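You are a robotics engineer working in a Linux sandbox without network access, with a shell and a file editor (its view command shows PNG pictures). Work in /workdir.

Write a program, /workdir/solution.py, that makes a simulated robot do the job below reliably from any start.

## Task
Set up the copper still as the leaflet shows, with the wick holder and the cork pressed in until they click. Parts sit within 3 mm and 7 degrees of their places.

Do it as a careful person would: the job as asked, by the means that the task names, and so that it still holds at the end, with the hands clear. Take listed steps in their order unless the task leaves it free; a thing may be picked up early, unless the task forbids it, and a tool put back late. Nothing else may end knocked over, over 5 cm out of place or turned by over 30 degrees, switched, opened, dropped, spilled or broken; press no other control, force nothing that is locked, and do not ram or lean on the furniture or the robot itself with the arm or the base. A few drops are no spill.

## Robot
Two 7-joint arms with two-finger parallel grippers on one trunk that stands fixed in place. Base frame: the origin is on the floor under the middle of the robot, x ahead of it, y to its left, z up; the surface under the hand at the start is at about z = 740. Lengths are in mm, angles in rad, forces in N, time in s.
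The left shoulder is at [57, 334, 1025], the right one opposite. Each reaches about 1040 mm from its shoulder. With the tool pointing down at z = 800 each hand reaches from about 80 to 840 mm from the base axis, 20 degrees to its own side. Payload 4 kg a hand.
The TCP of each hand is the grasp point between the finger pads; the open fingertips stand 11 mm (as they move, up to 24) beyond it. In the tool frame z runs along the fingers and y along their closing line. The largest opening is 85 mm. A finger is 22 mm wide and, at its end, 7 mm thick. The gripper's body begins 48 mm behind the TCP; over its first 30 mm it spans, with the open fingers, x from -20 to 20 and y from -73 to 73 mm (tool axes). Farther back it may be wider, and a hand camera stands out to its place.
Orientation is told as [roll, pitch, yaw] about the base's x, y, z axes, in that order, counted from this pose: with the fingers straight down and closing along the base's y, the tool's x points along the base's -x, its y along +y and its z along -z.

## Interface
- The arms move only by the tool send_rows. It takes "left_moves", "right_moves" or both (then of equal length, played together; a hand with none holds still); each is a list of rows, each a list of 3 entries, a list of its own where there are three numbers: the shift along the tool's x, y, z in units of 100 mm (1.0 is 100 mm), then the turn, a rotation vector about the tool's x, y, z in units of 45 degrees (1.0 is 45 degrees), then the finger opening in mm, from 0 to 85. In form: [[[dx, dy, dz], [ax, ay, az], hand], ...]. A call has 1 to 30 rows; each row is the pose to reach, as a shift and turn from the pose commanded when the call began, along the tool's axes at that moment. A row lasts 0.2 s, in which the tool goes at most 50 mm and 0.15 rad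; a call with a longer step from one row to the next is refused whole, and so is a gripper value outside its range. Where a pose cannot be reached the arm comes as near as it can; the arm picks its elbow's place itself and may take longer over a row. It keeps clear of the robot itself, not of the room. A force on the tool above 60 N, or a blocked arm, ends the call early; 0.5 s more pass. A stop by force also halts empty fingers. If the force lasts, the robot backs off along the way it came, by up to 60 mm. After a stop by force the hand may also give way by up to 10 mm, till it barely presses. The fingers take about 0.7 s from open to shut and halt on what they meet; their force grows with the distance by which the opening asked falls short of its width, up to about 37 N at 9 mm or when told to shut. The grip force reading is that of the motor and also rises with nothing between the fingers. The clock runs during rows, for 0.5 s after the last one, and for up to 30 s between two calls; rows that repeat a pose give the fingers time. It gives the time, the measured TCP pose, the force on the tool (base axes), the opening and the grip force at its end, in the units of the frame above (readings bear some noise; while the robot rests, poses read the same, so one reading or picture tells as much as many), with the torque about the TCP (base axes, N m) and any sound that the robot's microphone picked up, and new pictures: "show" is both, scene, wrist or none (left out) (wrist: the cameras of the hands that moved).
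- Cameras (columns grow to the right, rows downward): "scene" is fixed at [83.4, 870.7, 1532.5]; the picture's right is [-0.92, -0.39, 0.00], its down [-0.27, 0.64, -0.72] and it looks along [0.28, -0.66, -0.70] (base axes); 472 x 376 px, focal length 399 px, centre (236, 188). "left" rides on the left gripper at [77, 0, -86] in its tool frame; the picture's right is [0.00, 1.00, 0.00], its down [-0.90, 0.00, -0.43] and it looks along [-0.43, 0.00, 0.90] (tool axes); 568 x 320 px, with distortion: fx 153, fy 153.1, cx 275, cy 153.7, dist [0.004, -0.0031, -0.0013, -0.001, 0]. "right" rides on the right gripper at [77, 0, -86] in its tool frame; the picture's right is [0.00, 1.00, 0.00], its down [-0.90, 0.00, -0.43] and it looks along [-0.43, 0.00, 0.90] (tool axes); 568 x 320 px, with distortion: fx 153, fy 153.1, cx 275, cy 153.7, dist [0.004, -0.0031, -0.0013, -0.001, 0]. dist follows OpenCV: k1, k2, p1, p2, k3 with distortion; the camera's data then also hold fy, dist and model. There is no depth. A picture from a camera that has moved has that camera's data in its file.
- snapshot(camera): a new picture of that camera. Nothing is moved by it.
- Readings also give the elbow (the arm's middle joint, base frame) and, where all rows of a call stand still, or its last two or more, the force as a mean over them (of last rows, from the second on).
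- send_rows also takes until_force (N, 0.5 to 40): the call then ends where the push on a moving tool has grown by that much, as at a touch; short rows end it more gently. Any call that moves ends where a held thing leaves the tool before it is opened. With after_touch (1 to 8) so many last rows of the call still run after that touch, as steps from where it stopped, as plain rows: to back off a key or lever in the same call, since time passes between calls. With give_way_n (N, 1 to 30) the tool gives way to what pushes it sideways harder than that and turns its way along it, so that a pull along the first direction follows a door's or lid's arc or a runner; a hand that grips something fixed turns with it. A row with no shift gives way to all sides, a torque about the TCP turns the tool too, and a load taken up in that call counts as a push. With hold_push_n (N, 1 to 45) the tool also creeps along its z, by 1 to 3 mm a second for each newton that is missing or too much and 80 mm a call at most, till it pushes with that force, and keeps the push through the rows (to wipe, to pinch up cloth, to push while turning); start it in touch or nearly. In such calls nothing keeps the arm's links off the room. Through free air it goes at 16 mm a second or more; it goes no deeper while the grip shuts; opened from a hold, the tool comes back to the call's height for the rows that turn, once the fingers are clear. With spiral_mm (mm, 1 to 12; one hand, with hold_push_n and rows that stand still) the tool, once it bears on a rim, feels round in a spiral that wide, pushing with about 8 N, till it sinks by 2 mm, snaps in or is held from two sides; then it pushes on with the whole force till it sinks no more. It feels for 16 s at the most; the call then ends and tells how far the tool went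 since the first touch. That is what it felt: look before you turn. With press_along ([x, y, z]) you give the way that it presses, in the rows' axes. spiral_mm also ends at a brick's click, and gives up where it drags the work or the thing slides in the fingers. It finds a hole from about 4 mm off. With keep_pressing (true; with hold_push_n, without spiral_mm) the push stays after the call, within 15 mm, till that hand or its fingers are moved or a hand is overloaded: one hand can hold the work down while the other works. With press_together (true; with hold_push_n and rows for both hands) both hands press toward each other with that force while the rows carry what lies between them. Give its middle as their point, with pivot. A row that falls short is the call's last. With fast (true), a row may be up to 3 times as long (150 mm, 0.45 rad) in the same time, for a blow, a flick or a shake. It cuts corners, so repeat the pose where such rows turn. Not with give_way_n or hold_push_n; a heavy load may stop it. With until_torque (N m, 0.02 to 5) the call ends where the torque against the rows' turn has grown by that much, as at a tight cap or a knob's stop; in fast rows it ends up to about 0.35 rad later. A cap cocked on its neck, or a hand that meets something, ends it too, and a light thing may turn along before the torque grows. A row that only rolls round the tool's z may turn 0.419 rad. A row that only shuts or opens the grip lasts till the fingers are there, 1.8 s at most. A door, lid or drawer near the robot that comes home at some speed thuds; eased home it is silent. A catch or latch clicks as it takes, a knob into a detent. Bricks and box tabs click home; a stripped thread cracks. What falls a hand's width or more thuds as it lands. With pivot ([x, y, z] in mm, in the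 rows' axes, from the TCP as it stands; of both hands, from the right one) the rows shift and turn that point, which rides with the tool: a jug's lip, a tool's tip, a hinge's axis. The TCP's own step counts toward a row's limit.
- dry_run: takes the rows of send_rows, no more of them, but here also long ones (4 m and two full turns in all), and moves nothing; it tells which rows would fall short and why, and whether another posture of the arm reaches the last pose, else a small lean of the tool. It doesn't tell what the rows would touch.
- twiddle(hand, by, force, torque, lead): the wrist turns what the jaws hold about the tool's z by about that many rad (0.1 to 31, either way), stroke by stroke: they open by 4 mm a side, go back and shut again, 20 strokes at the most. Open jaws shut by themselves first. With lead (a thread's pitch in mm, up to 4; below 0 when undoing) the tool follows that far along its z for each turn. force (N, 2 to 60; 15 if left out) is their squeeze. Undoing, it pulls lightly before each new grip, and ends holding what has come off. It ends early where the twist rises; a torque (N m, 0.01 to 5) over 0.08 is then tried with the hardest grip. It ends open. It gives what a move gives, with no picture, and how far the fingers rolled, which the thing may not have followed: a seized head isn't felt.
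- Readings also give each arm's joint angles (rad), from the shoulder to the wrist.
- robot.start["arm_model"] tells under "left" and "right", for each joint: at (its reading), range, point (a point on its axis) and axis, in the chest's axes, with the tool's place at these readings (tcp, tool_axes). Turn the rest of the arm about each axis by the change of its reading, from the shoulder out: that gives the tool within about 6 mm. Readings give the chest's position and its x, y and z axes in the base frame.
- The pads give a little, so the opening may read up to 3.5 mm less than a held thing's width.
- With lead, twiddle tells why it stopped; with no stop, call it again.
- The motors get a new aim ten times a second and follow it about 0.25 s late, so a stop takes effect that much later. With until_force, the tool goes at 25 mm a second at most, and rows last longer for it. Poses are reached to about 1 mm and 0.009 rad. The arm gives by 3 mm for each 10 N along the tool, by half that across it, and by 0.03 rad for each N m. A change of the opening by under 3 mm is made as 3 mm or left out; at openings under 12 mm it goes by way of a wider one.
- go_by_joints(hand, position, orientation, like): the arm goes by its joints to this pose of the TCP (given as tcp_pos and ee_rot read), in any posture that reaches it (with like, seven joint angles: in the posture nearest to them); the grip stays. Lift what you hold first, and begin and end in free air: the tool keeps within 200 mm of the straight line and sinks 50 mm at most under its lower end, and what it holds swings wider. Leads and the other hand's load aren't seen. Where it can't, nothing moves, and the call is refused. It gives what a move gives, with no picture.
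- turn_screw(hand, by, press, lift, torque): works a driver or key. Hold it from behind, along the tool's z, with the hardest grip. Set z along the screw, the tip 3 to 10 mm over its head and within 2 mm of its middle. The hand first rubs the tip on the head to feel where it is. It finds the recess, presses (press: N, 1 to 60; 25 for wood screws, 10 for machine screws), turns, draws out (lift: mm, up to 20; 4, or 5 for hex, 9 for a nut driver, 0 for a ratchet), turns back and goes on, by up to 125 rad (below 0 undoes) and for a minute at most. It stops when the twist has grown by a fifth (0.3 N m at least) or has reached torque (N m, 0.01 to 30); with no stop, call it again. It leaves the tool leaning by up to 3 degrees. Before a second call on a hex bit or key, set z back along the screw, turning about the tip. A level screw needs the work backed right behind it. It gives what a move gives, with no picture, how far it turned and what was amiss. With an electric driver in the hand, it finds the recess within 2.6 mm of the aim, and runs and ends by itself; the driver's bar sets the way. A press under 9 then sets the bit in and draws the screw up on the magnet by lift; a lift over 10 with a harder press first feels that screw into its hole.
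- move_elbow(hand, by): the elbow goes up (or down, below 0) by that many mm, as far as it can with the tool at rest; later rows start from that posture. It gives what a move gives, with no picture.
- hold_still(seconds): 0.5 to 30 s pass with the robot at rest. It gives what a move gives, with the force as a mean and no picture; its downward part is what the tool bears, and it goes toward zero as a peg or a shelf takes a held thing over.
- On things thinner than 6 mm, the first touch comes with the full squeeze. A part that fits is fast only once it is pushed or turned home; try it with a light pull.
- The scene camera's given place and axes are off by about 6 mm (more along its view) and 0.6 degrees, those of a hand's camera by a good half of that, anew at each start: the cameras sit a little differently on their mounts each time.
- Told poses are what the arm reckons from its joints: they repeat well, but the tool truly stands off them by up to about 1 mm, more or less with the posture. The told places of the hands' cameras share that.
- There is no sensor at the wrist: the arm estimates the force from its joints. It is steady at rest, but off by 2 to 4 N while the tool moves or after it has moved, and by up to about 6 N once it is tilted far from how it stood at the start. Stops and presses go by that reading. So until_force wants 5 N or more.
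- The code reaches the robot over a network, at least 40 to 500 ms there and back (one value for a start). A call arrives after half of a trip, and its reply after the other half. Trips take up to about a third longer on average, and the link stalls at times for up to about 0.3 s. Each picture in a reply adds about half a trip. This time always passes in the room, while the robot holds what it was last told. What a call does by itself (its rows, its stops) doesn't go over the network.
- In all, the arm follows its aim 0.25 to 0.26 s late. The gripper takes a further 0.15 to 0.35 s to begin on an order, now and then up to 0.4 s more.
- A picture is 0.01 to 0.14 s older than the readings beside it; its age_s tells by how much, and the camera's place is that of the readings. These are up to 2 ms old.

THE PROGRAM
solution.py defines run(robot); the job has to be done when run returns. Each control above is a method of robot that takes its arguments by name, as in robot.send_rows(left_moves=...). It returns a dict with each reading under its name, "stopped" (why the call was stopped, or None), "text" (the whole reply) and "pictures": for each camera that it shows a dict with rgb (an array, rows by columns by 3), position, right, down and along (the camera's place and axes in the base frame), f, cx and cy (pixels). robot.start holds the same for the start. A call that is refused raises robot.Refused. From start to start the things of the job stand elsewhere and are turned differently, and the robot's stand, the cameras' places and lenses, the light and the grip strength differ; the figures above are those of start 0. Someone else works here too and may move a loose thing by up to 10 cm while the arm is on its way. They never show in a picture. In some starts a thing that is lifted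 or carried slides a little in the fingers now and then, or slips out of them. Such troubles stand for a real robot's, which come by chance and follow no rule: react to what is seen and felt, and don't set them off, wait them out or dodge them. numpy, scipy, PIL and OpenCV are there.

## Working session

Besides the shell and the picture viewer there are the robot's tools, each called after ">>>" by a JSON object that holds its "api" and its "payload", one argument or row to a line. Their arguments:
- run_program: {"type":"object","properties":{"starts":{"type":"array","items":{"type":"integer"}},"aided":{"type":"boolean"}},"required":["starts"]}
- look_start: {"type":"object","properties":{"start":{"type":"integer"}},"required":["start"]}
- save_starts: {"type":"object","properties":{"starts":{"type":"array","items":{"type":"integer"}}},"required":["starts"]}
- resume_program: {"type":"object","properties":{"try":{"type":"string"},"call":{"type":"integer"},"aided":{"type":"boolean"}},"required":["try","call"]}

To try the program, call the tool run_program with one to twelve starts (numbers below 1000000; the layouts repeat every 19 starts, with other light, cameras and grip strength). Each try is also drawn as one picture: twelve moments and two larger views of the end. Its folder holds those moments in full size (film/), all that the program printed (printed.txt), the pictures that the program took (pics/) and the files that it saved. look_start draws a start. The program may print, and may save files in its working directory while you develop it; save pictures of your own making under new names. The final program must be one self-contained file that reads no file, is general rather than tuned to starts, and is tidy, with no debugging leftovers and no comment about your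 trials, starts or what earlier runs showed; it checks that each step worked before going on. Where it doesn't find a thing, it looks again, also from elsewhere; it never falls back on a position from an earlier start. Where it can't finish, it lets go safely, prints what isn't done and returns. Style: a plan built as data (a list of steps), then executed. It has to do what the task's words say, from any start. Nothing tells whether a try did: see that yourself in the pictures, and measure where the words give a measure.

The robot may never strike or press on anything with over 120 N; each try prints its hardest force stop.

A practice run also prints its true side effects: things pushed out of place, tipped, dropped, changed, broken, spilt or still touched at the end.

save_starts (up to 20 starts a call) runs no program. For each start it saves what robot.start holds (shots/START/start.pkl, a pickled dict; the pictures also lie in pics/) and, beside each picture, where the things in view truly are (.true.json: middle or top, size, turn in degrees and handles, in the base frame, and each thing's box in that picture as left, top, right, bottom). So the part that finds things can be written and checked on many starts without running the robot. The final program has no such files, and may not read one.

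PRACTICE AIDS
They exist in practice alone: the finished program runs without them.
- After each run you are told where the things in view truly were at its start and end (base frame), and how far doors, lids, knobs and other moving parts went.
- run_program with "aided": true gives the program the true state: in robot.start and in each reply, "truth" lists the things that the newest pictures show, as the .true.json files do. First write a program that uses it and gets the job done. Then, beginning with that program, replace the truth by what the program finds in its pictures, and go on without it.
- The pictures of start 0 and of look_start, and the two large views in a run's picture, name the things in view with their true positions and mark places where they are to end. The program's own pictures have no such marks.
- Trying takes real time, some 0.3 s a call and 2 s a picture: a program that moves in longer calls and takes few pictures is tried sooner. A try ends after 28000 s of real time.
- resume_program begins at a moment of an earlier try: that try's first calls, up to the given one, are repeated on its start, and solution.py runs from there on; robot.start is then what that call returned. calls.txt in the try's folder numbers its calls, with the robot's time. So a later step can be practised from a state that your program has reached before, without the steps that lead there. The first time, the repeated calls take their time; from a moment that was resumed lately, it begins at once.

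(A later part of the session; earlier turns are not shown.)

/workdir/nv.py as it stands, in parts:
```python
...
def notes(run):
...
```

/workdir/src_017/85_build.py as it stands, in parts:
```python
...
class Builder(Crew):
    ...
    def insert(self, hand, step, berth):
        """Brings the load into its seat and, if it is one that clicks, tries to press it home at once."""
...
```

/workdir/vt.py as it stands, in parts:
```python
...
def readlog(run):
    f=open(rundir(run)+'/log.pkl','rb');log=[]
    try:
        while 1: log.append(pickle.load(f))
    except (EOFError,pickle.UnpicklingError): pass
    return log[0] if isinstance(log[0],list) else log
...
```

```bash
cd /workdir; cat ns.py nv.py t42.py; grep -n "" runs/017_start200/notes.txt | awk -F: '{print $2}' | awk '$1>=560 && $1<=712' | cut -c1-190
```

```text
# python3 ns.py RUN : compact notes, one line per step
import sys,re,glob
for run in sys.argv[1:]:
  for d in sorted(glob.glob(f'/workdir/runs/{run}')+glob.glob(f'/workdir/runs/{run}_*')):
    print('==',d[14:],end='')
    for l in open(d+'/notes.txt'):
        l=re.sub(r'\[ +','[',re.sub(' +',' ',l.strip()));w=l.split(' ',2)
        if len(w)<2: print(l);continue
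        n,k,rest=(w+[''])[:3];snap=' SNAP'*('heard: snap' in rest)+' THUD'*('thud' in rest)+' CLICK'*('click' in rest)
        v=re.findall(r'\[[^\[\]]*\]',rest)
        if k=='STEP': print(f'\n{n} {rest[:6]}:',end='')
        elif k=='plan': print(' '+('RELAY ' if 'relay' in rest else '')+re.search('left|right',rest)[0][0]+v[1].replace('.0',''),end='')
        elif k=='insert': print(f" ins{v[0]}{re.search(r'left (\S+)',rest)[1]}",end='')
        elif k in('push','push20','spiral','wiggle'): print(f" {k}{v[0]}{snap}{' HELD'*('two sides' in rest)}",end='')
        elif k=='press': print(' press',*rest.split()[:2],snap,end='')
        elif k=='inspect': print(f" q{rest[:4]} off{v[1]} t{rest.split()[-1]}",end='')
        elif k=='slid': print(' SLID',end='')
        elif k in('TROUBLE','seek','END','slip') and 'found' not in rest: print(f' <{n} {k} {rest[:60]}>',end='')
    print()
# python3 nv.py RUN regex [size] [from] [to] [raw]: sheet of the pictures that notes refer to
from vt import *
import re
def shape_of(n): return {'board':BOARD,'leaflet':LEAFLET,'leg rack':LEG_RACK,'pipe rack':PIPE_RACK}.get(n) or KINDS[n].shape
def notes(run):
    log=readlog(run);pics=[];out=[];n=0
    for name,k,r in log:
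        if name=='note':
            out.append((n,k,pics[-3:]))
        else:
            n+=name!='start'
            for a,p in r.get('pictures',{}).items():
                if a!='scene': pics.append((a,p,r))
    return out,log
def mkshot(x,k):
    a,p,r=x;s=Shot(p,toolpose(r,a),r[a+'_finger_gap'],Mount(k['state']['fix'][a]));s.arm=a;return s
if __name__=='__main__':
    ims=[];a=sys.argv;size=float(a[3]) if len(a)>3 else 0;lo,hi=(int(a[4]),int(a[5])) if len(a)>5 else (0,9999)
    for run in a[1].split(','):
      N,log=notes(run)
      for n,k,pics in N:
        if lo<=n<=hi and re.search(a[2],k['line']) and 'show' in k:
            for x in pics[-k.get('shots',1):]:
                s=mkshot(x,k);items=[(shape_of(m),p) for m,p in k['show']];sh,p=items[0]
                sz=size or np.clip(3.2*sh.reach*153/np.linalg.norm(s.eye-carry(p,sh.middle)),50,330)
                im=overlay(s,[] if len(a)>6 else items,carry(p,sh.middle),sz,300)
                cv2.putText(im,run[-2:]+' '+k['line'][:26],(2,12),0,.45,(255,255,255));ims.append(im)
    print(len(ims));sheet(ims[:24],min(6,len(ims)))
from vt import *
log=readlog(sys.argv[1]);R=[tuple(map(int,a.split('-'))) for a in sys.argv[2:]];n=0
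for name,k,r in log:
    if name=='note':
        if any(a<=n<=b for a,b in R) and k['what'] not in('hover','aside'): print('     ',' '.join(k['line'].split())[:110])
        continue
    n+=name!='start'
    if any(a<=n<=b for a,b in R) and name!='snapshot':
        h='left' if 'left_moves' in k or k.get('hand')=='left' else 'right';rows=k.get(h+'_moves',[])
        print(n,h[0],len(rows),'t%.1f'%r['t'],np.round(r[h+'_tcp_pos']),'gap',r[h+'_finger_gap'],'g',r[h+'_grasp_force'],'F',r[h+'_force'][2],(r['stopped'] or '')[8:60],r.get('heard') or '')
560 insert err [ 0.4 -0.1] left -0.1 [-2.3  2.1  1.6] [-27.0 -25.0 -23.0] True
566 sight board 0.81 [-0.8 -0.6 -0.3] 0.0
566 inspect 0.59 moved [ 1.5  0.2 -1.1] off [ 2.3  0.3 -1.1] tilt 0.4
566 STEP dome
568 sight board 0.81 [ 0.5  0.4 -0.5] 0.0
568 sight column 0.71 [0.1 0.2 0.0] 0.0
568 parent column [0.8 0.1]
572 sight dome 0.59 [ 0.3 -0.7  0.0] 0.0
572 plan  right [1.5 0.0 0.0] tilts [14.0 14.0] w 20.8 35.8 35.8
574 hover 0.67 [-0.5  0.1 -0.1]
576 grip [0.3 0.1 1.1] [ 0.8 -0.1 -0.1] gap -0.5 [-1.2  1.4  1.0]
576 gripped
578 hold  gap -0.5
580 slip 0.05 [-26.8   0.0   7.0] 29.0
580 hold slid gap -0.5
580 TROUBLE the dome has swung in the fingers
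580 TROUBLE put back 
583 slip 0.59 [26.8  0.0  7.0] -29.0
583 hold slid gap -0.5
583 TROUBLE the dome has swung in the fingers
583 TROUBLE put back 
585 hold  gap -0.5
585 aside 0.1
587 insert err [0.3 0.8] left 0.1 [-1.2  1.1  0.5] [-25.0 -19.0 -18.0] True
595 sight board 0.79 [-1.1  0.7 -0.4] -0.3
595 sight column 0.81 [ 0.3 -0.5  0.0] 0.0
595 parent column [ 1.1 -0.3]
599 sight dome 0.61 [0.3 0.4 0.0] 0.0
599 plan  left [1.5 0.0 0.3] tilts [14.0 14.0] w 20.8 35.8 35.8
601 hover 0.76 [ 0.6 -0.1 -0.1]
603 grip [0.4 0.1 0.1] [0.4 0.2 0.2] gap 0.0 [ 1.2 -0.7  0.7]
603 gripped
605 hold  gap 0.0
609 hold  gap 0.0
609 aside 0.5
611 insert err [ 0.4 -0.0] left 0.2 [-1.1 -0.7  6.8] [12.0  6.0  4.0] False
617 sight board 0.77 [ 0.1  0.8 -0.5] -0.1
617 inspect 0.68 moved [ 0.7 -0.7 -1.0] off [ 1.4 -0.8 -1.0] tilt 0.8
617 STEP pipe
622 sight board 0.81 [ 1.0 -1.3 -0.1] 0.2
622 sight dome 0.71 [-0.7  1.2  0.0] 0.0
622 parent dome [1.1 0.1]
624 sight board 0.87 [0.0 0.9 0.6] 0.0
624 sight coil 0.66 [-0.7 -0.8  0.0] 0.0
624 parent coil [-1.7 -1.1]
628 sight pipe 0.57 [1.0 0.0 0.0] 0.6
628 plan  right [0.9 0.6 0.6] tilts [17.0 17.0] w 10 25 25
630 hover 0.62 [ 0.1 -0.2 -0.1]
632 grip [ 0.4 -0.0 -0.6] [-0.7 -0.2 -0.8] gap 0.4 [-1.7  2.0  1.4]
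632 gripped
634 hold  gap 0.4
636 hold  gap 0.4
636 aside 1.1
638 insert err [ 0.2 -0.3] left 0.0 [-0.7 -1.0  2.7] [ 2.0 -6.0  8.0] True
644 sight board 0.85 [-0.1 -0.8  0.1] 0.0
644 inspect 0.59 moved [-0.3  0.4  0.1] off [-0.9 -0.1  0.1] tilt 0.6
644 STEP cork
646 sight board 0.84 [0.3 0.4 0.3] -0.1
646 sight pipe 0.69 [ 0.3 -0.1  0.0] 0.0
646 parent pipe [ 1.6 -0.3]
651 sight cork 0.82 [0.5 0.6 0.0] 0.0
651 plan  right [1.9 0.3 0.3] tilts [14.0 14.0] w 18.8 33.8 33.8
653 hover 0.78 [0.0 0.4 0.0]
655 grip [0.2 0.3 0.2] [ 0.2  0.2 -0.0] gap 0.1 [-1.3  0.5  2.9]
655 gripped
657 hold  gap 0.1
660 hold  gap 0.1
660 aside 0.6
662 insert err [-0.1 -0.1] left 1.1 [-1.8  0.8  2.1] [ -8.0 -16.0 -18.0] True
663 bear 1.5 [-0.0 -0.0 -0.1] [-1.9  0.6  4.2] 
664 bear 3.0 [-0.0 -0.0 -0.1] [-2.2  0.5  5.3] 
665 bear 4.5 [-0.3 -0.1 -0.2] [-0.8  0.7  5.9] 
666 bear 6.0 [-0.4 -0.1 -0.2] [-0.6  0.7  8.0] 
667 bear 7.5 [-0.2 -0.0 -0.2] [-2.3 -0.1  9.3] 
668 bear 9.0 [-0.4 -0.1 -0.3] [-0.9  0.4 11.4] 
669 bear 10.5 [-0.4 -0.1 -0.4] [-1.0  0.4 12.4] 
670 bear 12.0 [-0.3 -0.1 -0.8] [-1.5  0.2 14.5] 
671 bear 13.5 [-0.1 -0.2 -1.2] [-1.8  0.8 15.5] 
672 bear 15.0 [-0.0 -0.3 -2.1] [-2.2 -0.4 15.6] 
673 bear 16.5 [-0.1 -0.2 -3.7] [-0.9  0.8 14.8] 
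674 bear 18.0 [-0.2 -0.3 -5.6] [-0.3  0.1 15.1] 
675 eased [ 0.1 -0.1 -5.5] [-2.3 -0.7  9.8]
681 sight board 0.83 [-0.7 -0.8 -0.5] 0.0
681 inspect 0.66 moved [1.4 0.6 1.2] off [3.0 0.2 1.2] tilt 0.7
684 press 0.0 -0.2 [-3.3  0.1  0.5]
685 bear 1.5 [ 0.2 -0.3 -1.6] [-3.3  0.3  1.2] 
686 bear 3.0 [ 0.1 -0.3 -3.1] [-3.9  0.4  0.8] 
687 bear 4.5 [-0.0 -0.5 -4.7] [-3.6  1.0  0.6] 
688 bear 6.0 [ 0.3 -0.5 -6.1] [-3.9  1.0  0.7] 
689 bear 7.5 [ 0.2 -0.3 -7.8] [-4.4  0.9  0.7] 
690 bear 9.0 [ 0.1 -0.1 -8.4] [-4.3  0.5  2.1] 
691 bear 10.5 [-0.1 -0.2 -8.7] [-4.6  0.4  3.8] 
692 bear 12.0 [-0.5 -0.8 -9.1] [-4.7  0.1  5.9] 
693 bear 13.5 [-0.7 -1.2 -9.5] [-4.2  0.1  6.8] 
694 bear 15.0 [-0.8 -1.2 -9.6] [-4.4  0.4  7.9] 
695 bear 16.5 [ -0.6  -1.1 -10.0] [-4.7 -0.6  9.2] 
696 bear 18.0 [ -0.7  -1.1 -10.3] [-5.2 -0.9 11.2] 
697 bear 19.5 [ -0.9  -1.2 -10.4] [-5.3  0.1 12.3] 
698 bear 21.0 [ -0.9  -1.1 -10.4] [-5.4 -0.7 13.4] 
699 bear 22.5 [ -0.9  -1.4 -10.3] [-5.3  0.0 15.4] 
700 bear 24.0 [ -0.8  -1.6 -10.5] [-5.4 -0.9 16.8] 
701 bear 25.5 [ -0.8  -1.6 -10.5] [-5.6 -0.9 18.0] 
702 bear 27.0 [ -0.7  -1.5 -10.6] [-6.1 -1.2 20.2] 
703 bear 28.5 [ -0.7  -1.4 -11.1] [-6.1 -1.0 21.7] 
704 bear 30.0 [ -0.7  -1.3 -11.2] [-5.4 -0.8 22.7] 
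705 bear 31.5 [ -0.8  -1.5 -11.3] [-5.8 -0.1 24.1] 
706 eased [ -0.5  -1.3 -11.1] [-5.0 -0.1 16.7]
709 TROUBLE the cork does not click
711 sight board 0.83 [ 0.3 -0.9 -1.1] 0.0
711 TROUBLE the cork got out of place
```

```bash
cd /workdir; cat o3.txt | cut -c1-170
```

```text
wick holder 90 L2 gap 16 wall 272 ok 17s relay90[3.3 12/4 w18] relay0[5.4 33/57 w18] [3.4 14/14 w18]
wick holder 126 L2 gap 83 wall 327 ok 17s relay90[3.3 11/25 w18] relay0[5.4 33/57 w18] [3.4 14/14 w18]
wick holder 180 L10 gap 10 wall 514 ok 43s relay120[12.4 37/23 w18] relay90[1.7 4/4 w18] relay0[5.2 47/43 w18] [2.5 0/0 w18]
tripod 86 L2 gap 26 wall 354 ok 2s relay0[2.7 14/72 w56] [1.6 14/14 w56]
tripod 180 L18 gap 6 wall 209 FAILED 22s there is no way to take the tripod
tripod -100 L18 gap 38 wall 209 ok 5s relay100[4.7 29/29 w56] relay0[2.6 43/57 w56] [1.3 0/0 w56]
boiler 52 L11 gap 43 wall 226 ok 2s relay0[1.8 24/29 w58] [1.3 0/0 w58]
boiler 78 L15 gap 31 wall 427 ok 1s relay0[2.3 21/57 w58] [1.1 0/0 w58]
boiler 118 L5 gap 48 wall 264 ok 49s relay78[3.8 21/22 w58] the left arm finds no free way relay78[4.1 21/22 w58] relay0[2.2 49/29 w58] [1.1 0/0 w58]
boiler 180 L8 gap 26 wall 346 FAILED 199s there is no way to take the boiler
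can 90 L3 gap 25 wall 220 ok 16s relay0[2.4 36/57 w58] [0.9 14/14 w58]
can 180 L3 gap 6 wall 338 FAILED 172s there is no way to take the can
pipe 90 L15 gap 7 wall 150 FAILED 28s relay34[8.5 1/54 w10] relay90[1.9 1/1 w10] relay90[2.1 14/14 w10]
pipe 180 L13 gap 12 wall 228 FAILED 187s relay155[8.3 37/44 w10] relay138[7.8 40/44 w10]
pipe -90 L2 gap 10 wall 185 ok 10s [11.3 23/71 w10]
cork 90 L1 gap 44 wall 626 ok 8s relay0[4.5 33/57 w19] [1.9 0/0 w19]
cork 180 L17 gap 23 wall 413 ok 21s relay90[9.5 65/25 w19] relay0[4.1 33/57 w19] [2.4 14/14 w19]
wick holder 90 L11 gap 18 wall 615 ok 14s relay90[3.0 10/10 w18] relay0[5.3 47/43 w18] [3.0 0/0 w18]
wick holder 126 L4 gap 59 wall 357 ok 15s relay90[2.4 11/25 w18] relay0[4.7 47/43 w18] [2.4 0/0 w18]
wick holder 180 L12 gap 10 wall 288 ok 49s relay86[11.5 37/57 w18] relay90[2.6 10/10 w18] relay0[5.5 33/57 w18] [2.4 0/0 w18]
tripod 86 L2 gap 12 wall 324 ok 2s relay0[2.5 29/57 w56] [1.4 14/14 w56]
tripod 180 L6 gap 14 wall 257 FAILED 26s there is no way to take the tripod
tripod -100 L7 gap 20 wall 303 ok 2s relay0[3.4 28/72 w56] [1.9 29/29 w56]
boiler 52 L5 gap 22 wall 305 ok 2s relay0[1.9 9/43 w58] [1.1 0/0 w58]
boiler 78 L1 gap 102 wall 301 ok 2s relay0[2.2 35/43 w58] [1.1 0/0 w58]
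boiler 118 L0 gap 27 wall 306 ok 3s relay0[4.7 32/86 w58] [1.1 0/0 w58]
boiler 180 L7 gap 54 wall 300 FAILED 265s there is no way to take the boiler
can 90 L13 gap 42 wall 21 ok 11s relay90[1.6 25/29 w58] relay0[2.0 47/43 w58] [1.0 14/14 w58]
can 180 L17 gap 35 wall 273 FAILED 71s there is no way to take the can
pipe 90 L18 gap 8 wall 263 ok 18s relay34[6.5 1/54 w10] relay0[15.1 23/71 w10] [1.2 14/14 w10]
pipe 180 L17 gap 8 wall 175 FAILED 38s there is no way to take the pipe
pipe -90 L14 gap 5 wall 183 ok 10s relay0[11.9 23/71 w10] [1.1 14/14 w10]
cork 90 L9 gap 60 wall 196 ok 22s relay90[1.8 11/7 w22] relay0[3.9 61/29 w19] [2.3 14/14 w19]
cork 180 L11 gap 128 wall 281 ok 23s relay90[9.7 65/25 w19] relay0[4.7 47/43 w19] [1.8 0/0 w19]
wick holder 90 L17 gap 34 wall 605 ok 17s relay90[1.9 0/0 w25] relay0[4.9 47/43 w18] [2.4 0/0 w18]
wick holder 126 L16 gap 47 wall 260 ok 13s relay90[3.0 7/39 w18] relay0[5.8 33/57 w18] [2.7 0/0 w18]
wick holder 180 L14 gap 14 wall 428 ok 31s relay90[5.6 51/39 w18] relay0[5.0 33/57 w18] [2.7 0/0 w18]
tripod 86 L0 gap 37 wall 315 ok 2s relay0[2.3 43/43 w56] [1.3 0/0 w56]
tripod 180 L6 gap 9 wall 292 FAILED 28s there is no way to take the tripod
tripod -100 L15 gap 24 wall 328 ok 9s relay100[3.8 29/29 w56] relay0[2.6 43/57 w56] [1.5 14/14 w56]
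boiler 52 L1 gap 73 wall 275 ok 3s relay0[2.1 9/43 w58] [1.1 0/0 w58]
boiler 78 L0 gap 49 wall 313 ok 3s relay0[2.4 35/43 w58] [1.1 0/0 w58]
boiler 118 L17 gap 77 wall 294 ok 5s relay0[5.3 35/86 w58] [1.1 0/0 w58]
boiler 180 L10 gap 100 wall 203 FAILED 177s there is no way to take the boiler
can 90 L1 gap 83 wall 56 ok 2s relay0[2.2 34/57 w58] [0.8 0/0 w58]
can 180 L7 gap 69 wall 98 FAILED 52s there is no way to take the can
pipe 90 L3 gap 32 wall 240 ok 10s relay0[11.6 23/71 w10] [1.1 14/14 w10]
pipe 180 L15 gap 39 wall 250 FAILED 170s relay138[7.9 40/44 w10] relay138[10.1 40/44 w10]
pipe -90 L7 gap 12 wall 188 FAILED 40s relay90[2.1 14/14 w10] relay90[2.6 14/14 w10] relay90[2.5 14/14 w10]
cork 90 L13 gap 76 wall 647 ok 8s relay0[4.0 33/57 w19] [2.3 14/14 w19]
cork 180 L11 gap 112 wall 309 ok 17s relay90[9.0 65/25 w19] relay0[3.7 33/57 w19] [1.8 0/0 w19]
wick holder 90 L2 gap 52 wall 151 ok 21s relay90[2.9 9/9 w18] relay0[5.3 33/57 w18] [3.3 14/14 w18]
wick holder 126 L15 gap 30 wall 571 ok 13s relay90[2.6 26/10 w18] relay0[4.9 47/43 w18] [2.9 0/0 w18]
wick holder 180 L3 gap 100 wall 641 ok 16s relay90[5.6 51/39 w18] relay0[5.1 33/57 w18] [2.9 0/0 w18]
tripod 86 L4 gap 51 wall 38 ok 2s relay0[4.6 14/72 w56] [2.2 29/29 w56]
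tripod 180 L1 gap 74 wall 30 FAILED 24s there is no way to take the tripod
tripod -100 L2 gap 10 wall 267 ok 2s relay0[3.1 28/72 w56] [1.6 14/14 w56]
boiler 52 L17 gap 29 wall 209 ok 2s relay0[1.9 23/29 w58] [1.1 0/0 w58]
boiler 78 L14 gap 34 wall 374 ok 2s relay0[2.3 21/57 w58] [1.5 0/0 w58]
boiler 118 L5 gap 3 wall 248 FAILED 214s there is no way to take the boiler
boiler 180 L3 gap 35 wall 424 FAILED 236s there is no way to take the boiler
can 90 L14 gap 69 wall 160 ok 2s relay0[2.5 34/57 w58] [0.8 0/0 w58]
can 180 L13 gap 97 wall 49 FAILED 78s there is no way to take the can
pipe 90 L6 gap 7 wall 283 FAILED 110s relay34[13.9 14/55 w10] relay34[7.9 29/57 w10]
pipe 180 L1 gap 40 wall 247 FAILED 45s relay155[5.7 37/44 w10] there is no way to take the pipe
pipe -90 L4 gap 19 wall 257 ok 6s relay90[2.2 14/14 w10] [9.5 18/72 w10]
cork 90 L13 gap 41 wall 651 ok 8s relay0[4.0 33/57 w19] [2.3 14/14 w19]
cork 180 L3 gap 41 wall 387 ok 17s relay90[8.9 65/25 w19] relay0[4.4 33/57 w19] [1.9 0/0 w19]
```

```bash
cd /workdir; cat > t75.py <<'E'
# bear-down summary
import sys,re,glob,numpy as np
for d in sorted(glob.glob(f'runs/{sys.argv[1]}_*')):
    step='';cur=[]
    for l in open(d+'/notes.txt'):
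        w=l.split()
        if len(w)<2: continue
        v=[np.array(x.split(),float) for x in re.findall(r'\[([-\d\. ]+)\]',l)]
        if w[1]=='STEP': step=w[2]
        if w[1]=='insert': left=re.search(r'left (\S+)',l)[1];kind='grip '+left
        if w[1]=='press': kind='press'
        if w[1]=='bear': cur.append('%.0f/%.1f%s'%(v[1][2],-v[0][2],'*' if 'snap' in l or 'click' in l else ''));xy=v[0][:2]
        if w[1]=='eased': print(d[-3:],step,kind,' '.join(cur),'xy',xy,'eased %.0f/%.1f'%(v[1][2],-v[0][2]));cur=[]
E
python3 t75.py 017; python3 - <<'E'
import sys; sys.path.insert(0,'/workdir')
from vt import *
log=readlog('017_start200');n=0
for name,k,r in log:
    if name=='note': continue
    n+=name!='start'
    if n in(668,669): print(k);print(r['text'][:900])
E
```

```text
200 wick grip 6.7 7/-0.0 8/-0.0 10/0.1 11/0.3 10/3.7* 12/4.2 14/4.3 15/4.4 17/4.5 xy [-0.4  0.4] eased 13/4.5
200 cork grip 1.1 4/0.1 5/0.1 6/0.2 8/0.2 9/0.2 11/0.3 12/0.4 14/0.8 16/1.2 16/2.1 15/3.7 15/5.6 xy [-0.2 -0.3] eased 10/5.5
200 cork press 1/1.6 1/3.1 1/4.7 1/6.1 1/7.8 2/8.4 4/8.7 6/9.1 7/9.5 8/9.6 9/10.0 11/10.3 12/10.4 13/10.4 15/10.3 17/10.5 18/10.5 20/10.6 22/11.1 23/11.2 24/11.3 xy [-0.8 -1.5] eased 17/11.1
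201 wick grip 6.4 11/-0.0 13/0.3 14/0.6 10/3.7* 14/3.8 16/3.8 18/4.1 xy [-1.1  0.3] eased 9/4.1
201 cork grip -2.9 7/-2.1 10/-2.0 12/-2.0 13/-1.6 15/-1.0 xy [-0.7  0. ] eased 9/-1.1
201 cork press 1/1.2 1/2.5 1/4.1 1/5.3 0/7.4 2/8.1 4/8.1 6/8.2 8/8.3 10/8.3 13/8.4 15/8.5 16/9.1* 18/9.1 21/9.1 xy [-0.6  0.5] eased 12/9.1
202 wick grip 5.7 9/0.1 9/0.4 11/0.5 13/1.6 15/1.6 14/4.4* 15/4.9 16/5.4 17/5.7 xy [ 1.  -0.3] eased 12/5.7
202 cork grip 1.2 4/0.1 5/0.2 7/0.3 10/0.3 11/0.4 14/0.7 14/1.7 14/2.4 15/4.4 17/4.8 19/4.9 21/4.9 24/4.9 25/5.0 xy [-1.1 -0.1] eased 15/4.8
202 cork press 0/1.1 0/2.3 1/3.9 0/5.8 -0/7.3 0/8.4 3/8.5 4/8.5 8/8.6 9/8.6 12/8.7 14/8.8 13/9.6* xy [0.1 0.2] eased 9/9.6
203 wick grip 6.5 9/0.1 9/0.1 12/0.3 10/3.8* 11/3.8 14/3.8 15/3.8 17/3.9 xy [-0.6  0.2] eased 12/3.8
204 wick grip 6.7 9/0.1 9/0.1 11/0.4 13/0.8 11/4.3* 12/4.3 15/4.3 16/4.3 18/4.3 xy [-0.5  0.2] eased 11/4.3
204 cork grip 1.2 4/-0.0 6/-0.0 6/0.1 9/0.1 10/0.1 13/0.2 14/0.3 16/1.4* 17/1.4 xy [-0.2  0.5] eased 10/1.4
205 wick grip 6.5 10/-0.0 12/0.1 13/0.3 14/0.5 11/4.1* 13/4.1 16/4.1 17/4.1 xy [-0.1 -0.1] eased 11/4.1
205 cork grip 1.6 2/0.1 4/0.1 5/0.2 7/0.2 8/0.3 10/0.3 11/0.4 13/0.5 14/1.7* 16/1.7 xy [-0.9  0.1] eased 10/1.7
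206 wick grip 6.7 9/-0.0 9/0.1 12/0.4 8/3.8* 11/3.8 12/3.8 16/3.8 17/3.8 xy [-0.5  0.1] eased 13/3.8
206 cork grip 1.1 4/0.1 5/0.1 6/0.2 9/0.3 10/0.3 13/0.4 14/0.5 15/1.1* 17/1.2 xy [-0.5  0.1] eased 11/1.1
207 wick grip 6.9 11/-0.1 12/0.1 13/0.5 14/1.5 16/1.8 15/4.4* 16/4.5 xy [-2.   0.2] eased 12/4.5
{'right_moves': [[[-0.004791537905018686, -2.4577694615004474e-05, 0.014252226989968904], [3.368551135199713e-16, 1.8398474298164068e-17, -8.92503536080071e-19], 0.0]]}
t: 1277.8
left_tcp_pos: [650.0, 476.2, 1444.3]
left_ee_rot: [-1.335, -0.238, 1.757]
left_force: [-0.1, -5.2, 4.0]
left_torque: [-0.17, 0.32, 0.65]
left_finger_gap: 36.5
left_grasp_force: 0.1
left_joint angles: [-0.394, 0.005, -0.148, 1.346, -0.007, 0.449, 1.824]
left_elbow: [59.1, 335.0, 1446.1]
right_tcp_pos: [650.0, -18.7, 1037.1]
right_ee_rot: [-0.002, 0.267, -2.618]
right_force: [-0.9, 0.4, 11.4]
right_torque: [-0.04, -0.12, -0.2]
right_finger_gap: 18.9
right_grasp_force: 32.2
right_joint angles: [0.522, 0.702, 0.106, 0.904, -0.094, 1.274, 0.089]
right_elbow: [297.9, -199.0, 1346.0]
right joints allow a turn about the tool's z of: [3.491, -3.316]
chest position: [-0.2, -0.0, 1024.9]
chest axes: [[1.0, 0.0, 0.0002], [0.0, 1.0, 0.0], [-0.0002, 0.0, 1.0]]
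{'right_moves': [[[-0.005411757168603799, -3.970307830627462e-05, 0.01409055149355936], [3.368551135199713e-16, 1.8398474298164068e-17, -8.92503536080071e-19], 0.0]]}
t: 1278.7
left_tcp_pos: [650.0, 476.2, 1444.3]
left_ee_rot: [-1.335, -0.238, 1.757]
left_force: [0.0, -5.3, 4.1]
left_torque: [-0.17, 0.35, 0.66]
left_finger_gap: 36.5
left_grasp_force: 0.1
left_joint angles: [-0.394, 0.003, -0.148, 1.346, -0.007, 0.449, 1.824]
left_elbow: [59.1, 335.0, 1446.1]
right_tcp_pos: [650.0, -18.7, 1037.0]
right_ee_rot: [-0.002, 0.267, -2.618]
right_force: [-1.0, 0.4, 12.4]
right_torque: [-0.04, -0.11, -0.2]
right_finger_gap: 18.9
right_grasp_force: 31.8
right_joint angles: [0.522, 0.7, 0.106, 0.908, -0.094, 1.272, 0.089]
right_elbow: [297.9, -199.0, 1346.0]
right joints allow a turn about the tool's z of: [3.491, -3.316]
chest position: [-0.2, -0.0, 1024.9]
chest axes: [[1.0, 0.0, 0.0002], [0.0, 1.0, 0.0], [-0.0002, 0.0, 1.0]]
```

```bash
cd /workdir; cat src/40_find.py
```

```text
# ---------------------------------------------------------------- finding things by their colours

# Per material: mean and spread of brightness, redness and blueness (logarithmic, against the table's green).
TINTS = [(GREEN, (-0.15, 0.00, 0.00), (0.55, 0.06, 0.06)),
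         (WOOD, (0.42, 0.54, -0.08), (0.30, 0.06, 0.06)),
         (WOOD, (0.70, 0.51, -0.17), (0.22, 0.07, 0.05)),
         (COPPER, (0.15, 0.93, -0.35), (0.55, 0.15, 0.13)),
         (COPPER, (-0.75, 1.60, -0.25), (0.50, 0.45, 0.25)),
         (BRASS, (0.25, 0.54, -0.65), (0.55, 0.12, 0.28)),
         (IRON, (-0.75, 0.27, 0.18), (0.40, 0.09, 0.08)),
         (STEEL, (0.62, 0.31, 0.21), (0.35, 0.06, 0.06)),
         (WHITE, (1.38, 0.33, 0.26), (0.27, 0.06, 0.06)),
         (BLUE, (-0.40, -0.06, 1.10), (0.50, 0.16, 0.32)),
         (PURPLE, (0.05, 0.45, 0.73), (0.35, 0.08, 0.17)),
         (HOLE, (-1.50, 0.45, -0.25), (0.45, 0.50, 0.60))]


def materials_in(shot):
    """For each pixel, how much it looks like each material (0 to 255)."""
    logs = np.log(shot.rgb.astype(np.float32) + 6)
    red, green, blue = np.moveaxis(logs, -1, 0)
    table = (green - red > 0.12) & (green - blue > 0.08) & ~shot.blind
    logs -= np.median(logs[table if table.sum() > 200 else ~shot.blind], axis=0)
    tint = logs @ np.array([[1 / 3, 1, 0], [1 / 3, -1, -1], [1 / 3, 0, 1]], np.float32)
    tint[shot.rgb.min(2) > 243] = (1.15, 0.33, 0.25)      # glare
    likeness = np.zeros((*green.shape, HOLE + 1), np.float32)
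    for material, mean, spread in TINTS:
        away = (tint - np.float32(mean)) / np.float32(spread)
        likeness[..., material] += (1 + np.einsum("ijk,ijk->ij", away, away) / 4) ** -3
    likeness /= likeness.sum(2, keepdims=True) + 0.01
    likeness[..., COPPER] += 0.5 * likeness[..., HOLE]
    likeness[..., [STEEL, WHITE]] += 0.5 * likeness[..., [WHITE, STEEL]]
    return (255 * likeness).astype(np.uint8)


@lru_cache(maxsize=None)
def top_view(shape, rest):
    """Points on what shows of a resting shape from above and on the table round it,
    with their materials and their shares in the whole."""
    rest = np.reshape(rest, (4, 4))
    cloud = carry(rest, shape.points)
    low, high = cloud.min(0)[:2], cloud.max(0)[:2]
    step = max(1.0, (high - low).max() / 150)
    rim = int(np.ceil(max(6.0, shape.reach / 12) / step))
    ticks = [np.arange(a - step * (rim + 1), b + step * (rim + 2), step) for a, b in zip(low, high)]
    grid = np.stack(np.meshgrid(*ticks, [0.0], indexing="ij"), -1).reshape(-1, 3)
    eye = np.array([*(low + high) / 2, 2e4])
    rays = unit(grid - eye)
    distance, faces = shape.cast(carry(inverse(rest), eye), rays @ rest[:3, :3])
    material = shape.materials[faces]
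    solid = (material >= 0).reshape(len(ticks[0]), -1).astype(np.uint8)
    gaps = cv2.distanceTransform(1 - solid, cv2.DIST_L2, 3).ravel()
    grid[material >= 0] = (eye + rays * np.where(material >= 0, distance, 0)[:, None])[material >= 0]
    material[(gaps > rim / 3) & (gaps <= rim)] = GREEN
    chosen, shares = [], []
    for m in np.unique(material[material >= 0]):
        every = np.flatnonzero(material == m)
        some = np.random.default_rng(0).permutation(every)[:90]
        chosen += list(some)
        shares += [(1 if m == GREEN else len(every) / solid.sum()) / len(some)] * len(some)
    return grid[chosen], material[chosen], np.array(shares)


def wooden_and_other(things):
    """The things that a part may lie on as on the table, and the rest."""
    return [thing for thing in things if thing.shape.wooden], [thing for thing in things if not thing.shape.wooden]


def slide(shape, place, shots, span, hiders=()):
    """Shifts a shape over the table, by the span at most, to where the pictures' colours suit it best:
    its own within its outline, the ground's round it.  Returns how well they do (up to 1) and the pose."""
    ticks = np.linspace(-span, span, 11 if span else 1)
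    shifts = np.stack(np.meshgrid(ticks, ticks, [0.0]), -1).reshape(-1, 1, 3)
    sums, weights = np.outer((0, 5.0), np.ones(len(shifts))), np.full((2, len(shifts)), 8.0)
    wooden, other = wooden_and_other(hiders)
    for shot in shots:
        wood = shot.cover([thing.body.points[::9] for thing in wooden], 0)
        flat = shot.project(carry(place, shape.points[::5]))
        low, high = np.clip([flat.min(0), flat.max(0)], -100, 700)
        step = max(np.sqrt(np.prod(high - low + 1)) / 19, 1)
        rim = 1.4 * step + 3
        grid = np.stack(np.meshgrid(*[np.arange(a - rim, b + rim + 1, step) for a, b in zip(low, high)]), -1)
        rays = shot.rays(grid.reshape(-1, 2))
        distance, faces = shape.cast(carry(inverse(place), shot.eye), rays @ place[:3, :3])
        solid, material = faces >= 0, shape.materials[faces]
        gaps = step * cv2.distanceTransform((~solid).reshape(grid.shape[:2]).astype(np.uint8), cv2.DIST_L2, 3).ravel()
        points = shot.eye + rays * np.where(solid, distance, np.linalg.norm(carry(place, shape.middle) - shot.eye))[:, None]
        clear = ~hidden(points, shot.eye, wooden)
        clear &= ~hidden(np.where(solid[:, None], points, shot.eye + 2000 * rays), shot.eye, other)
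        clear &= (material != STEEL) | ~mirrors_table(
            rays @ place[:3, :3], shape.normals(carry(inverse(place), points), faces), place[2, :3])
        own = np.setdiff1d(material, (-1, HOLE))
        for k, chosen in enumerate((clear & solid, clear & (gaps > 2.2) & (gaps < rim))):
            pixels = shot.project(points[chosen] + shifts)
            seen = shot.sees(pixels)
            u, v = np.moveaxis(np.round(pixels).astype(int) * seen[..., None], -1, 0)
            shown = shot.materials[v, u] / np.float32(255)
            shown[..., GREEN] += wood[v, u] * shown[..., WOOD]
            shown[..., WOOD] *= ~wood[v, u]
            if k:
                suits = 0.6 * shown[..., GREEN] + 0.4 * (1 - shown[..., own].max(2, initial=0))
            else:
                suits = 0.4 * (1 - shown[..., GREEN]) + 0.6 * shown[:, np.arange(chosen.sum()), material[chosen]]
            sums[k], weights[k] = sums[k] + (suits * seen).sum(1), weights[k] + seen.sum(1)
    scores = (sums / weights).sum(0) - 1
    return scores.max(), shifted(place, shifts[scores.argmax(), 0])


def coincidence(shape, place, shots, hiders):
    """How far a shape's silhouette coincides with what stands out from the table round it (up to 1)."""
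    both, either, offsets = 0.0, 1.0, shape.points[::5] - shape.centre
    for shot in shots:
        around = shot.cover([carry(place, shape.centre + 1.2 * np.vstack([offsets, -offsets]))], 3) & ~shot.blind
        v, u = np.nonzero(around)
        v, u = [index[::1 + len(v) // 2000] for index in (v, u)]
        rays = shot.rays(np.c_[u, v])
        clear = ~hidden(shot.eye + 2000 * rays, shot.eye, hiders)
        solid = shape.cast(carry(inverse(place), shot.eye), rays @ place[:3, :3])[1] >= 0
        other = shot.materials[v, u, GREEN] < 60
        both, either = both + (solid & other & clear).sum(), either + ((solid | other) & clear).sum()
    return both / either


def agreement(shot, shape, places):
    """How well a picture's edges and colours agree with a held shape at each of these places,
    of which the first is the expected one."""
    flat = shot.project(np.vstack([carry(place, shape.points[::9]) for place in places[::3]]))
    low, high = np.clip([flat.min(0) - 2, flat.max(0) + 2], 0, shot.size)
    step = max(np.sqrt(np.prod(high - low + 1)) / 45, 1)
    grid = np.stack(np.meshgrid(*[np.arange(a, b, step) for a, b in zip(low, high)]), -1).reshape(-1, 2)
    grid = grid[shot.sees(grid)]
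    rays, shown, sums = shot.rays(grid), shot.materials[tuple(np.round(grid).astype(int).T[::-1])] / 255, []
    for place in places:
        eye = carry(inverse(place), shot.eye)
        step = max(1.5 * np.linalg.norm(eye - shape.middle) / shot.lens[0, 0], shape.reach / 40)
        points, ways, plain = shape.outline(eye, place[2, :3], step)
        pixels = shot.project(carry(place, points))
        u, v = unit(shot.project(carry(place, points + 0.1 * ways)) - pixels).T
        edges = (sample(shot.grain, pixels[None])[0] * np.c_[v * v - u * u, -2 * u * v]).sum(1)
        weights = shot.sees(pixels) * np.maximum(plain, 0.5) * (0.1 + np.abs(u))
        faces = shape.cast(eye, rays @ place[:3, :3])[1]
        solid = faces >= 0
        colours = shown[solid, shape.materials[faces[solid]]] - 2 * shown[solid, GREEN]
        sums.append(((edges - 0.1) @ weights, (colours - 0.15).sum(), weights.sum() + 3, solid.sum() + 10))
    sums = np.array(sums)
    return (sums[:, :2] / sums[0, 2:]).sum(1)


def slip_of(shot, shape, place, pivot, pull):
    """The pose of a held shape if a picture shows that it has slid between the pads, along an earlier
    pull or straight down, or that its weight has swung it about the pivot; else None."""
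    centre, axis = carry(place, pivot), shot.tool[:3, 1]
    lever = np.linalg.norm(shape.points - pivot, axis=1).max()
    ways = [unit(way - axis * (axis @ way)) for way in np.linspace(pull, -UP, 1 + int(3 * abs(1 + pull[2]) ** 0.5))]
    tried = [(0.0, shifted(place, way * by)) for way in ways for by in (0, -1, 1, -2, 2, 3)]
    tried += [(0.05, shifted(place, way * by)) for way in ways for by in range(4, 15)]
    if np.linalg.norm(np.cross(carry(place, shape.centre) - centre, axis)) > 20:
        tried += [(0.18, moved(place, np.r_[0, 0, 0, axis * sign * by], centre)) for sign in (-1, 1)
                  for by in np.arange(4.5 / min(lever, 40), 0.5 + lever / 150, min(0.06, 2 / lever))]
    doubts, places = zip(*tried)
    scores = agreement(shot, shape, places) - doubts
    best = scores.argmax()
    note("slip", round(scores[np.array(doubts) > 0].max() - scores[np.array(doubts) == 0].max(), 2), (inverse(place) @ places[best])[:3, 3], np.degrees(turn_vector(places[best][:3, :3] @ place[:3, :3].T) @ axis).round()) if doubts[best] else 0  # DEV
    return places[best] if doubts[best] else None


def best_views(shots, cloud, count):
    """The few pictures that show a cloud of points best: whole, from near and steeply."""
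    def worth(shot):
        way = shot.eye - cloud.mean(0)
        return shot.sees(shot.project(cloud[::7])).mean() ** 3 * way[2] ** 2 / np.linalg.norm(way) ** 3
    return sorted(shots, key=worth)[::-1][:count]


class Evidence:
    """Which material the pictures show at each cell of a stretch of the table, level by level.
    Steep and near views count most.  What known things cover in a picture doesn't count,
    but their bare wood counts as table."""

    def __init__(self, shots, low, high, cell, height, known=(), table=None):
        self.low, self.cell, self.rise = np.array(low, float), cell, 2.4 * cell
        self.counts = np.ceil((np.subtract(high, low)) / cell).astype(int)
        views, (wooden, other) = [], wooden_and_other(known)
        covered = [thing.body.points for thing in other]
        covered += [carry(thing.pose, Shape(lathe).points) for thing in wooden for lathe in thing.shape.lathes]
        for shot in shots:
            rays = shot.rays(np.stack(np.meshgrid(*map(np.arange, shot.size)), -1))
            steep, above = np.maximum(-rays[..., 2], 0.01), shot.eye[2] - TABLE
            weight = steep ** 8 * (300 / above) ** 2
            weight[shot.blind | shot.cover(covered, 1)] = 0
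            materials, wood = shot.materials.copy(), shot.cover([thing.body.points for thing in wooden], 1)
            materials[wood, GREEN], materials[wood, WOOD] = materials[wood, GREEN] + materials[wood, WOOD], 0
            if table is not None:      # the walls tell nothing
                lands = shot.eye[:2] + rays[..., :2] * (above / steep)[..., None]
                materials = materials * ((lands > table.min(0) + (-200, 9)) & (lands < table.max(0) - 9)).all(2)[..., None]
            views.append((shot, materials, weight.astype(np.float32)))
        self.levels = np.stack([self._level(views, TABLE + self.rise * k) for k in range(int(height / self.rise) + 2)])
        self.ground = np.ones(self.counts, bool) if table is None else self.inside(table)      # for a thing's middle
        for thing in other:
            self.rule_out(self.inside(thing.body.points))

    def _level(self, views, z):
        total = np.zeros((*self.counts, HOLE + 1), np.float32)
        weights = np.full(self.counts, 1e-4, np.float32)
        for shot, materials, weight in views:
            span = 2.4 * (shot.eye[2] - z) * np.array([[-1], [1]])
            start, end = np.clip((shot.eye[:2] + span - self.low) / self.cell, 0, self.counts).astype(int)
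            if (end > start).all():
                x, y = self.low + start * self.cell
                warp = shot.matrix @ [[0, self.cell, x], [self.cell, 0, y], [0, 0, z], [0, 0, 1]]
                seen, heft = [cv2.warpPerspective(image, warp, tuple(map(int, (end - start)[::-1])),
                                                  flags=cv2.WARP_INVERSE_MAP | cv2.INTER_LINEAR)
                              for image in (materials, weight)]
                window = tuple(map(slice, start, end))
                total[window] += seen * heft[..., None]
                weights[window] += heft
        shares = np.moveaxis(total / weights[..., None], -1, 0) * (100 / 255)
        shares[1:] -= 0.5 * shares[GREEN]
        return shares.astype(np.int8)

    def table(self):
        """The corners of the rectangle round the largest green patch, or None."""
        mask = cv2.morphologyEx((self.levels[0, GREEN] > 50).astype(np.uint8), cv2.MORPH_OPEN, np.ones((3, 3)))
        _, labels, stats, _ = cv2.connectedComponentsWithStats(mask)
        if len(stats) < 2:
            return None
        cells = np.argwhere(labels == 1 + stats[1:, cv2.CC_STAT_AREA].argmax())
        return self.low + self.cell * cv2.boxPoints(cv2.minAreaRect(cells.astype(np.float32)))

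    def inside(self, points):
        """The cells within the convex hull of these points of the room."""
        cells = np.round((points[:, :2] - self.low) / self.cell).astype(np.int32)
        return cv2.fillConvexPoly(np.zeros(self.counts, np.uint8), cv2.convexHull(cells[:, ::-1].copy()), 1) > 0

    def rule_out(self, cells):
        """Nothing more is to be found in these cells."""
        self.levels[:, GREEN, cells] = 80
        self.levels[:, GREEN + 1:, cells] = -50
        self.ground[cells] = False

    def spots(self, count):
        """The middles of the few largest patches on the table that are not green and not yet explained."""
        other = self.levels[1:6, GREEN + 1:].clip(0).sum(1, dtype=np.int16).max(0) > 55
        mask = cv2.morphologyEx((other & self.ground).astype(np.uint8), cv2.MORPH_OPEN, np.ones((3, 3)))
        _, _, stats, middles = cv2.connectedComponentsWithStats(mask)
        width = np.minimum(stats[1:, cv2.CC_STAT_WIDTH], stats[1:, cv2.CC_STAT_HEIGHT])
        return [np.r_[self.low + self.cell * middles[1 + i, ::-1], TABLE + 15] for i in np.argsort(-width)[:count]]

    def matches(self, shape, rest, period, count):
        """The best few places of a shape that rests so, as (score up to 1, pose).
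        period: the turn about the vertical after which it looks the same (0 for any)."""
        points, materials, shares = top_view(shape, tuple(rest.ravel()))
        levels = np.clip(np.round(points[:, 2] / self.rise).astype(int), 0, len(self.levels) - 1)
        main = materials == np.bincount(materials, shares * np.where(materials == HOLE, 0.05, materials != GREEN)).argmax()
        crowd = [np.sort(np.linalg.norm(points[main] - p, axis=1))[:20].sum() for p in points[main]]
        anchor = np.flatnonzero(main)[np.argmin(crowd)]
        stride = 1 + int(shape.reach / 15 / self.cell)
        seeds = cv2.dilate((self.levels[levels[anchor], materials[anchor]] > 25).astype(np.uint8), np.ones((3, 3)))
        seeded = np.argwhere(seeds[::stride, ::stride]) * stride
        steps = np.array([self.counts[1], 1])
        planes = (levels * (HOLE + 1) + materials) * self.counts.prod()
        turns = max(1, int(period * shape.reach / (1.6 * self.cell * stride)))
        parts = np.float32(np.c_[materials == GREEN, materials != GREEN] * shares[:, None] / 100)
        found = []
        for yaw in np.arange(turns) * period / turns:
            offsets = (points - points[anchor]) @ turn(UP * yaw).T
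            middle = np.round(offsets[materials != GREEN, :2].mean(0) / self.cell).astype(int)
            cells = seeded[self.ground.take((seeded + middle) @ steps, mode="clip")]
            picks = (cells @ steps)[:, None] + planes + np.round(offsets[:, :2] / self.cell).astype(int) @ steps
            scores = (self.levels.take(picks, mode="clip") @ parts).clip(0).prod(1)
            origins = self.low + cells * self.cell - (turn(UP * yaw) @ points[anchor])[:2]
            found.append(np.c_[scores, origins, np.full(len(cells), yaw)][np.argsort(-scores)[:400]])
        found, best = np.vstack(found), []
        while len(found) and len(best) < count:
            score, x, y, yaw = found[found[:, 0].argmax()]
            best.append((score, pose((x, y, TABLE), yaw=yaw) @ rest))
            found = found[(np.hypot(*(found[:, 1:3] - (x, y)).T) > max(12, shape.reach / 3))
                          | (abs(wrap(found[:, 3] - yaw, period or 1)) > 0.7)]
        return best
```

```bash
cd /workdir; python3 nv.py 017_start200,017_start206,017_start201,017_start204,017_start207,017_start205,017_start203 "hold slid" 200 0 9999
```

```text
16
```

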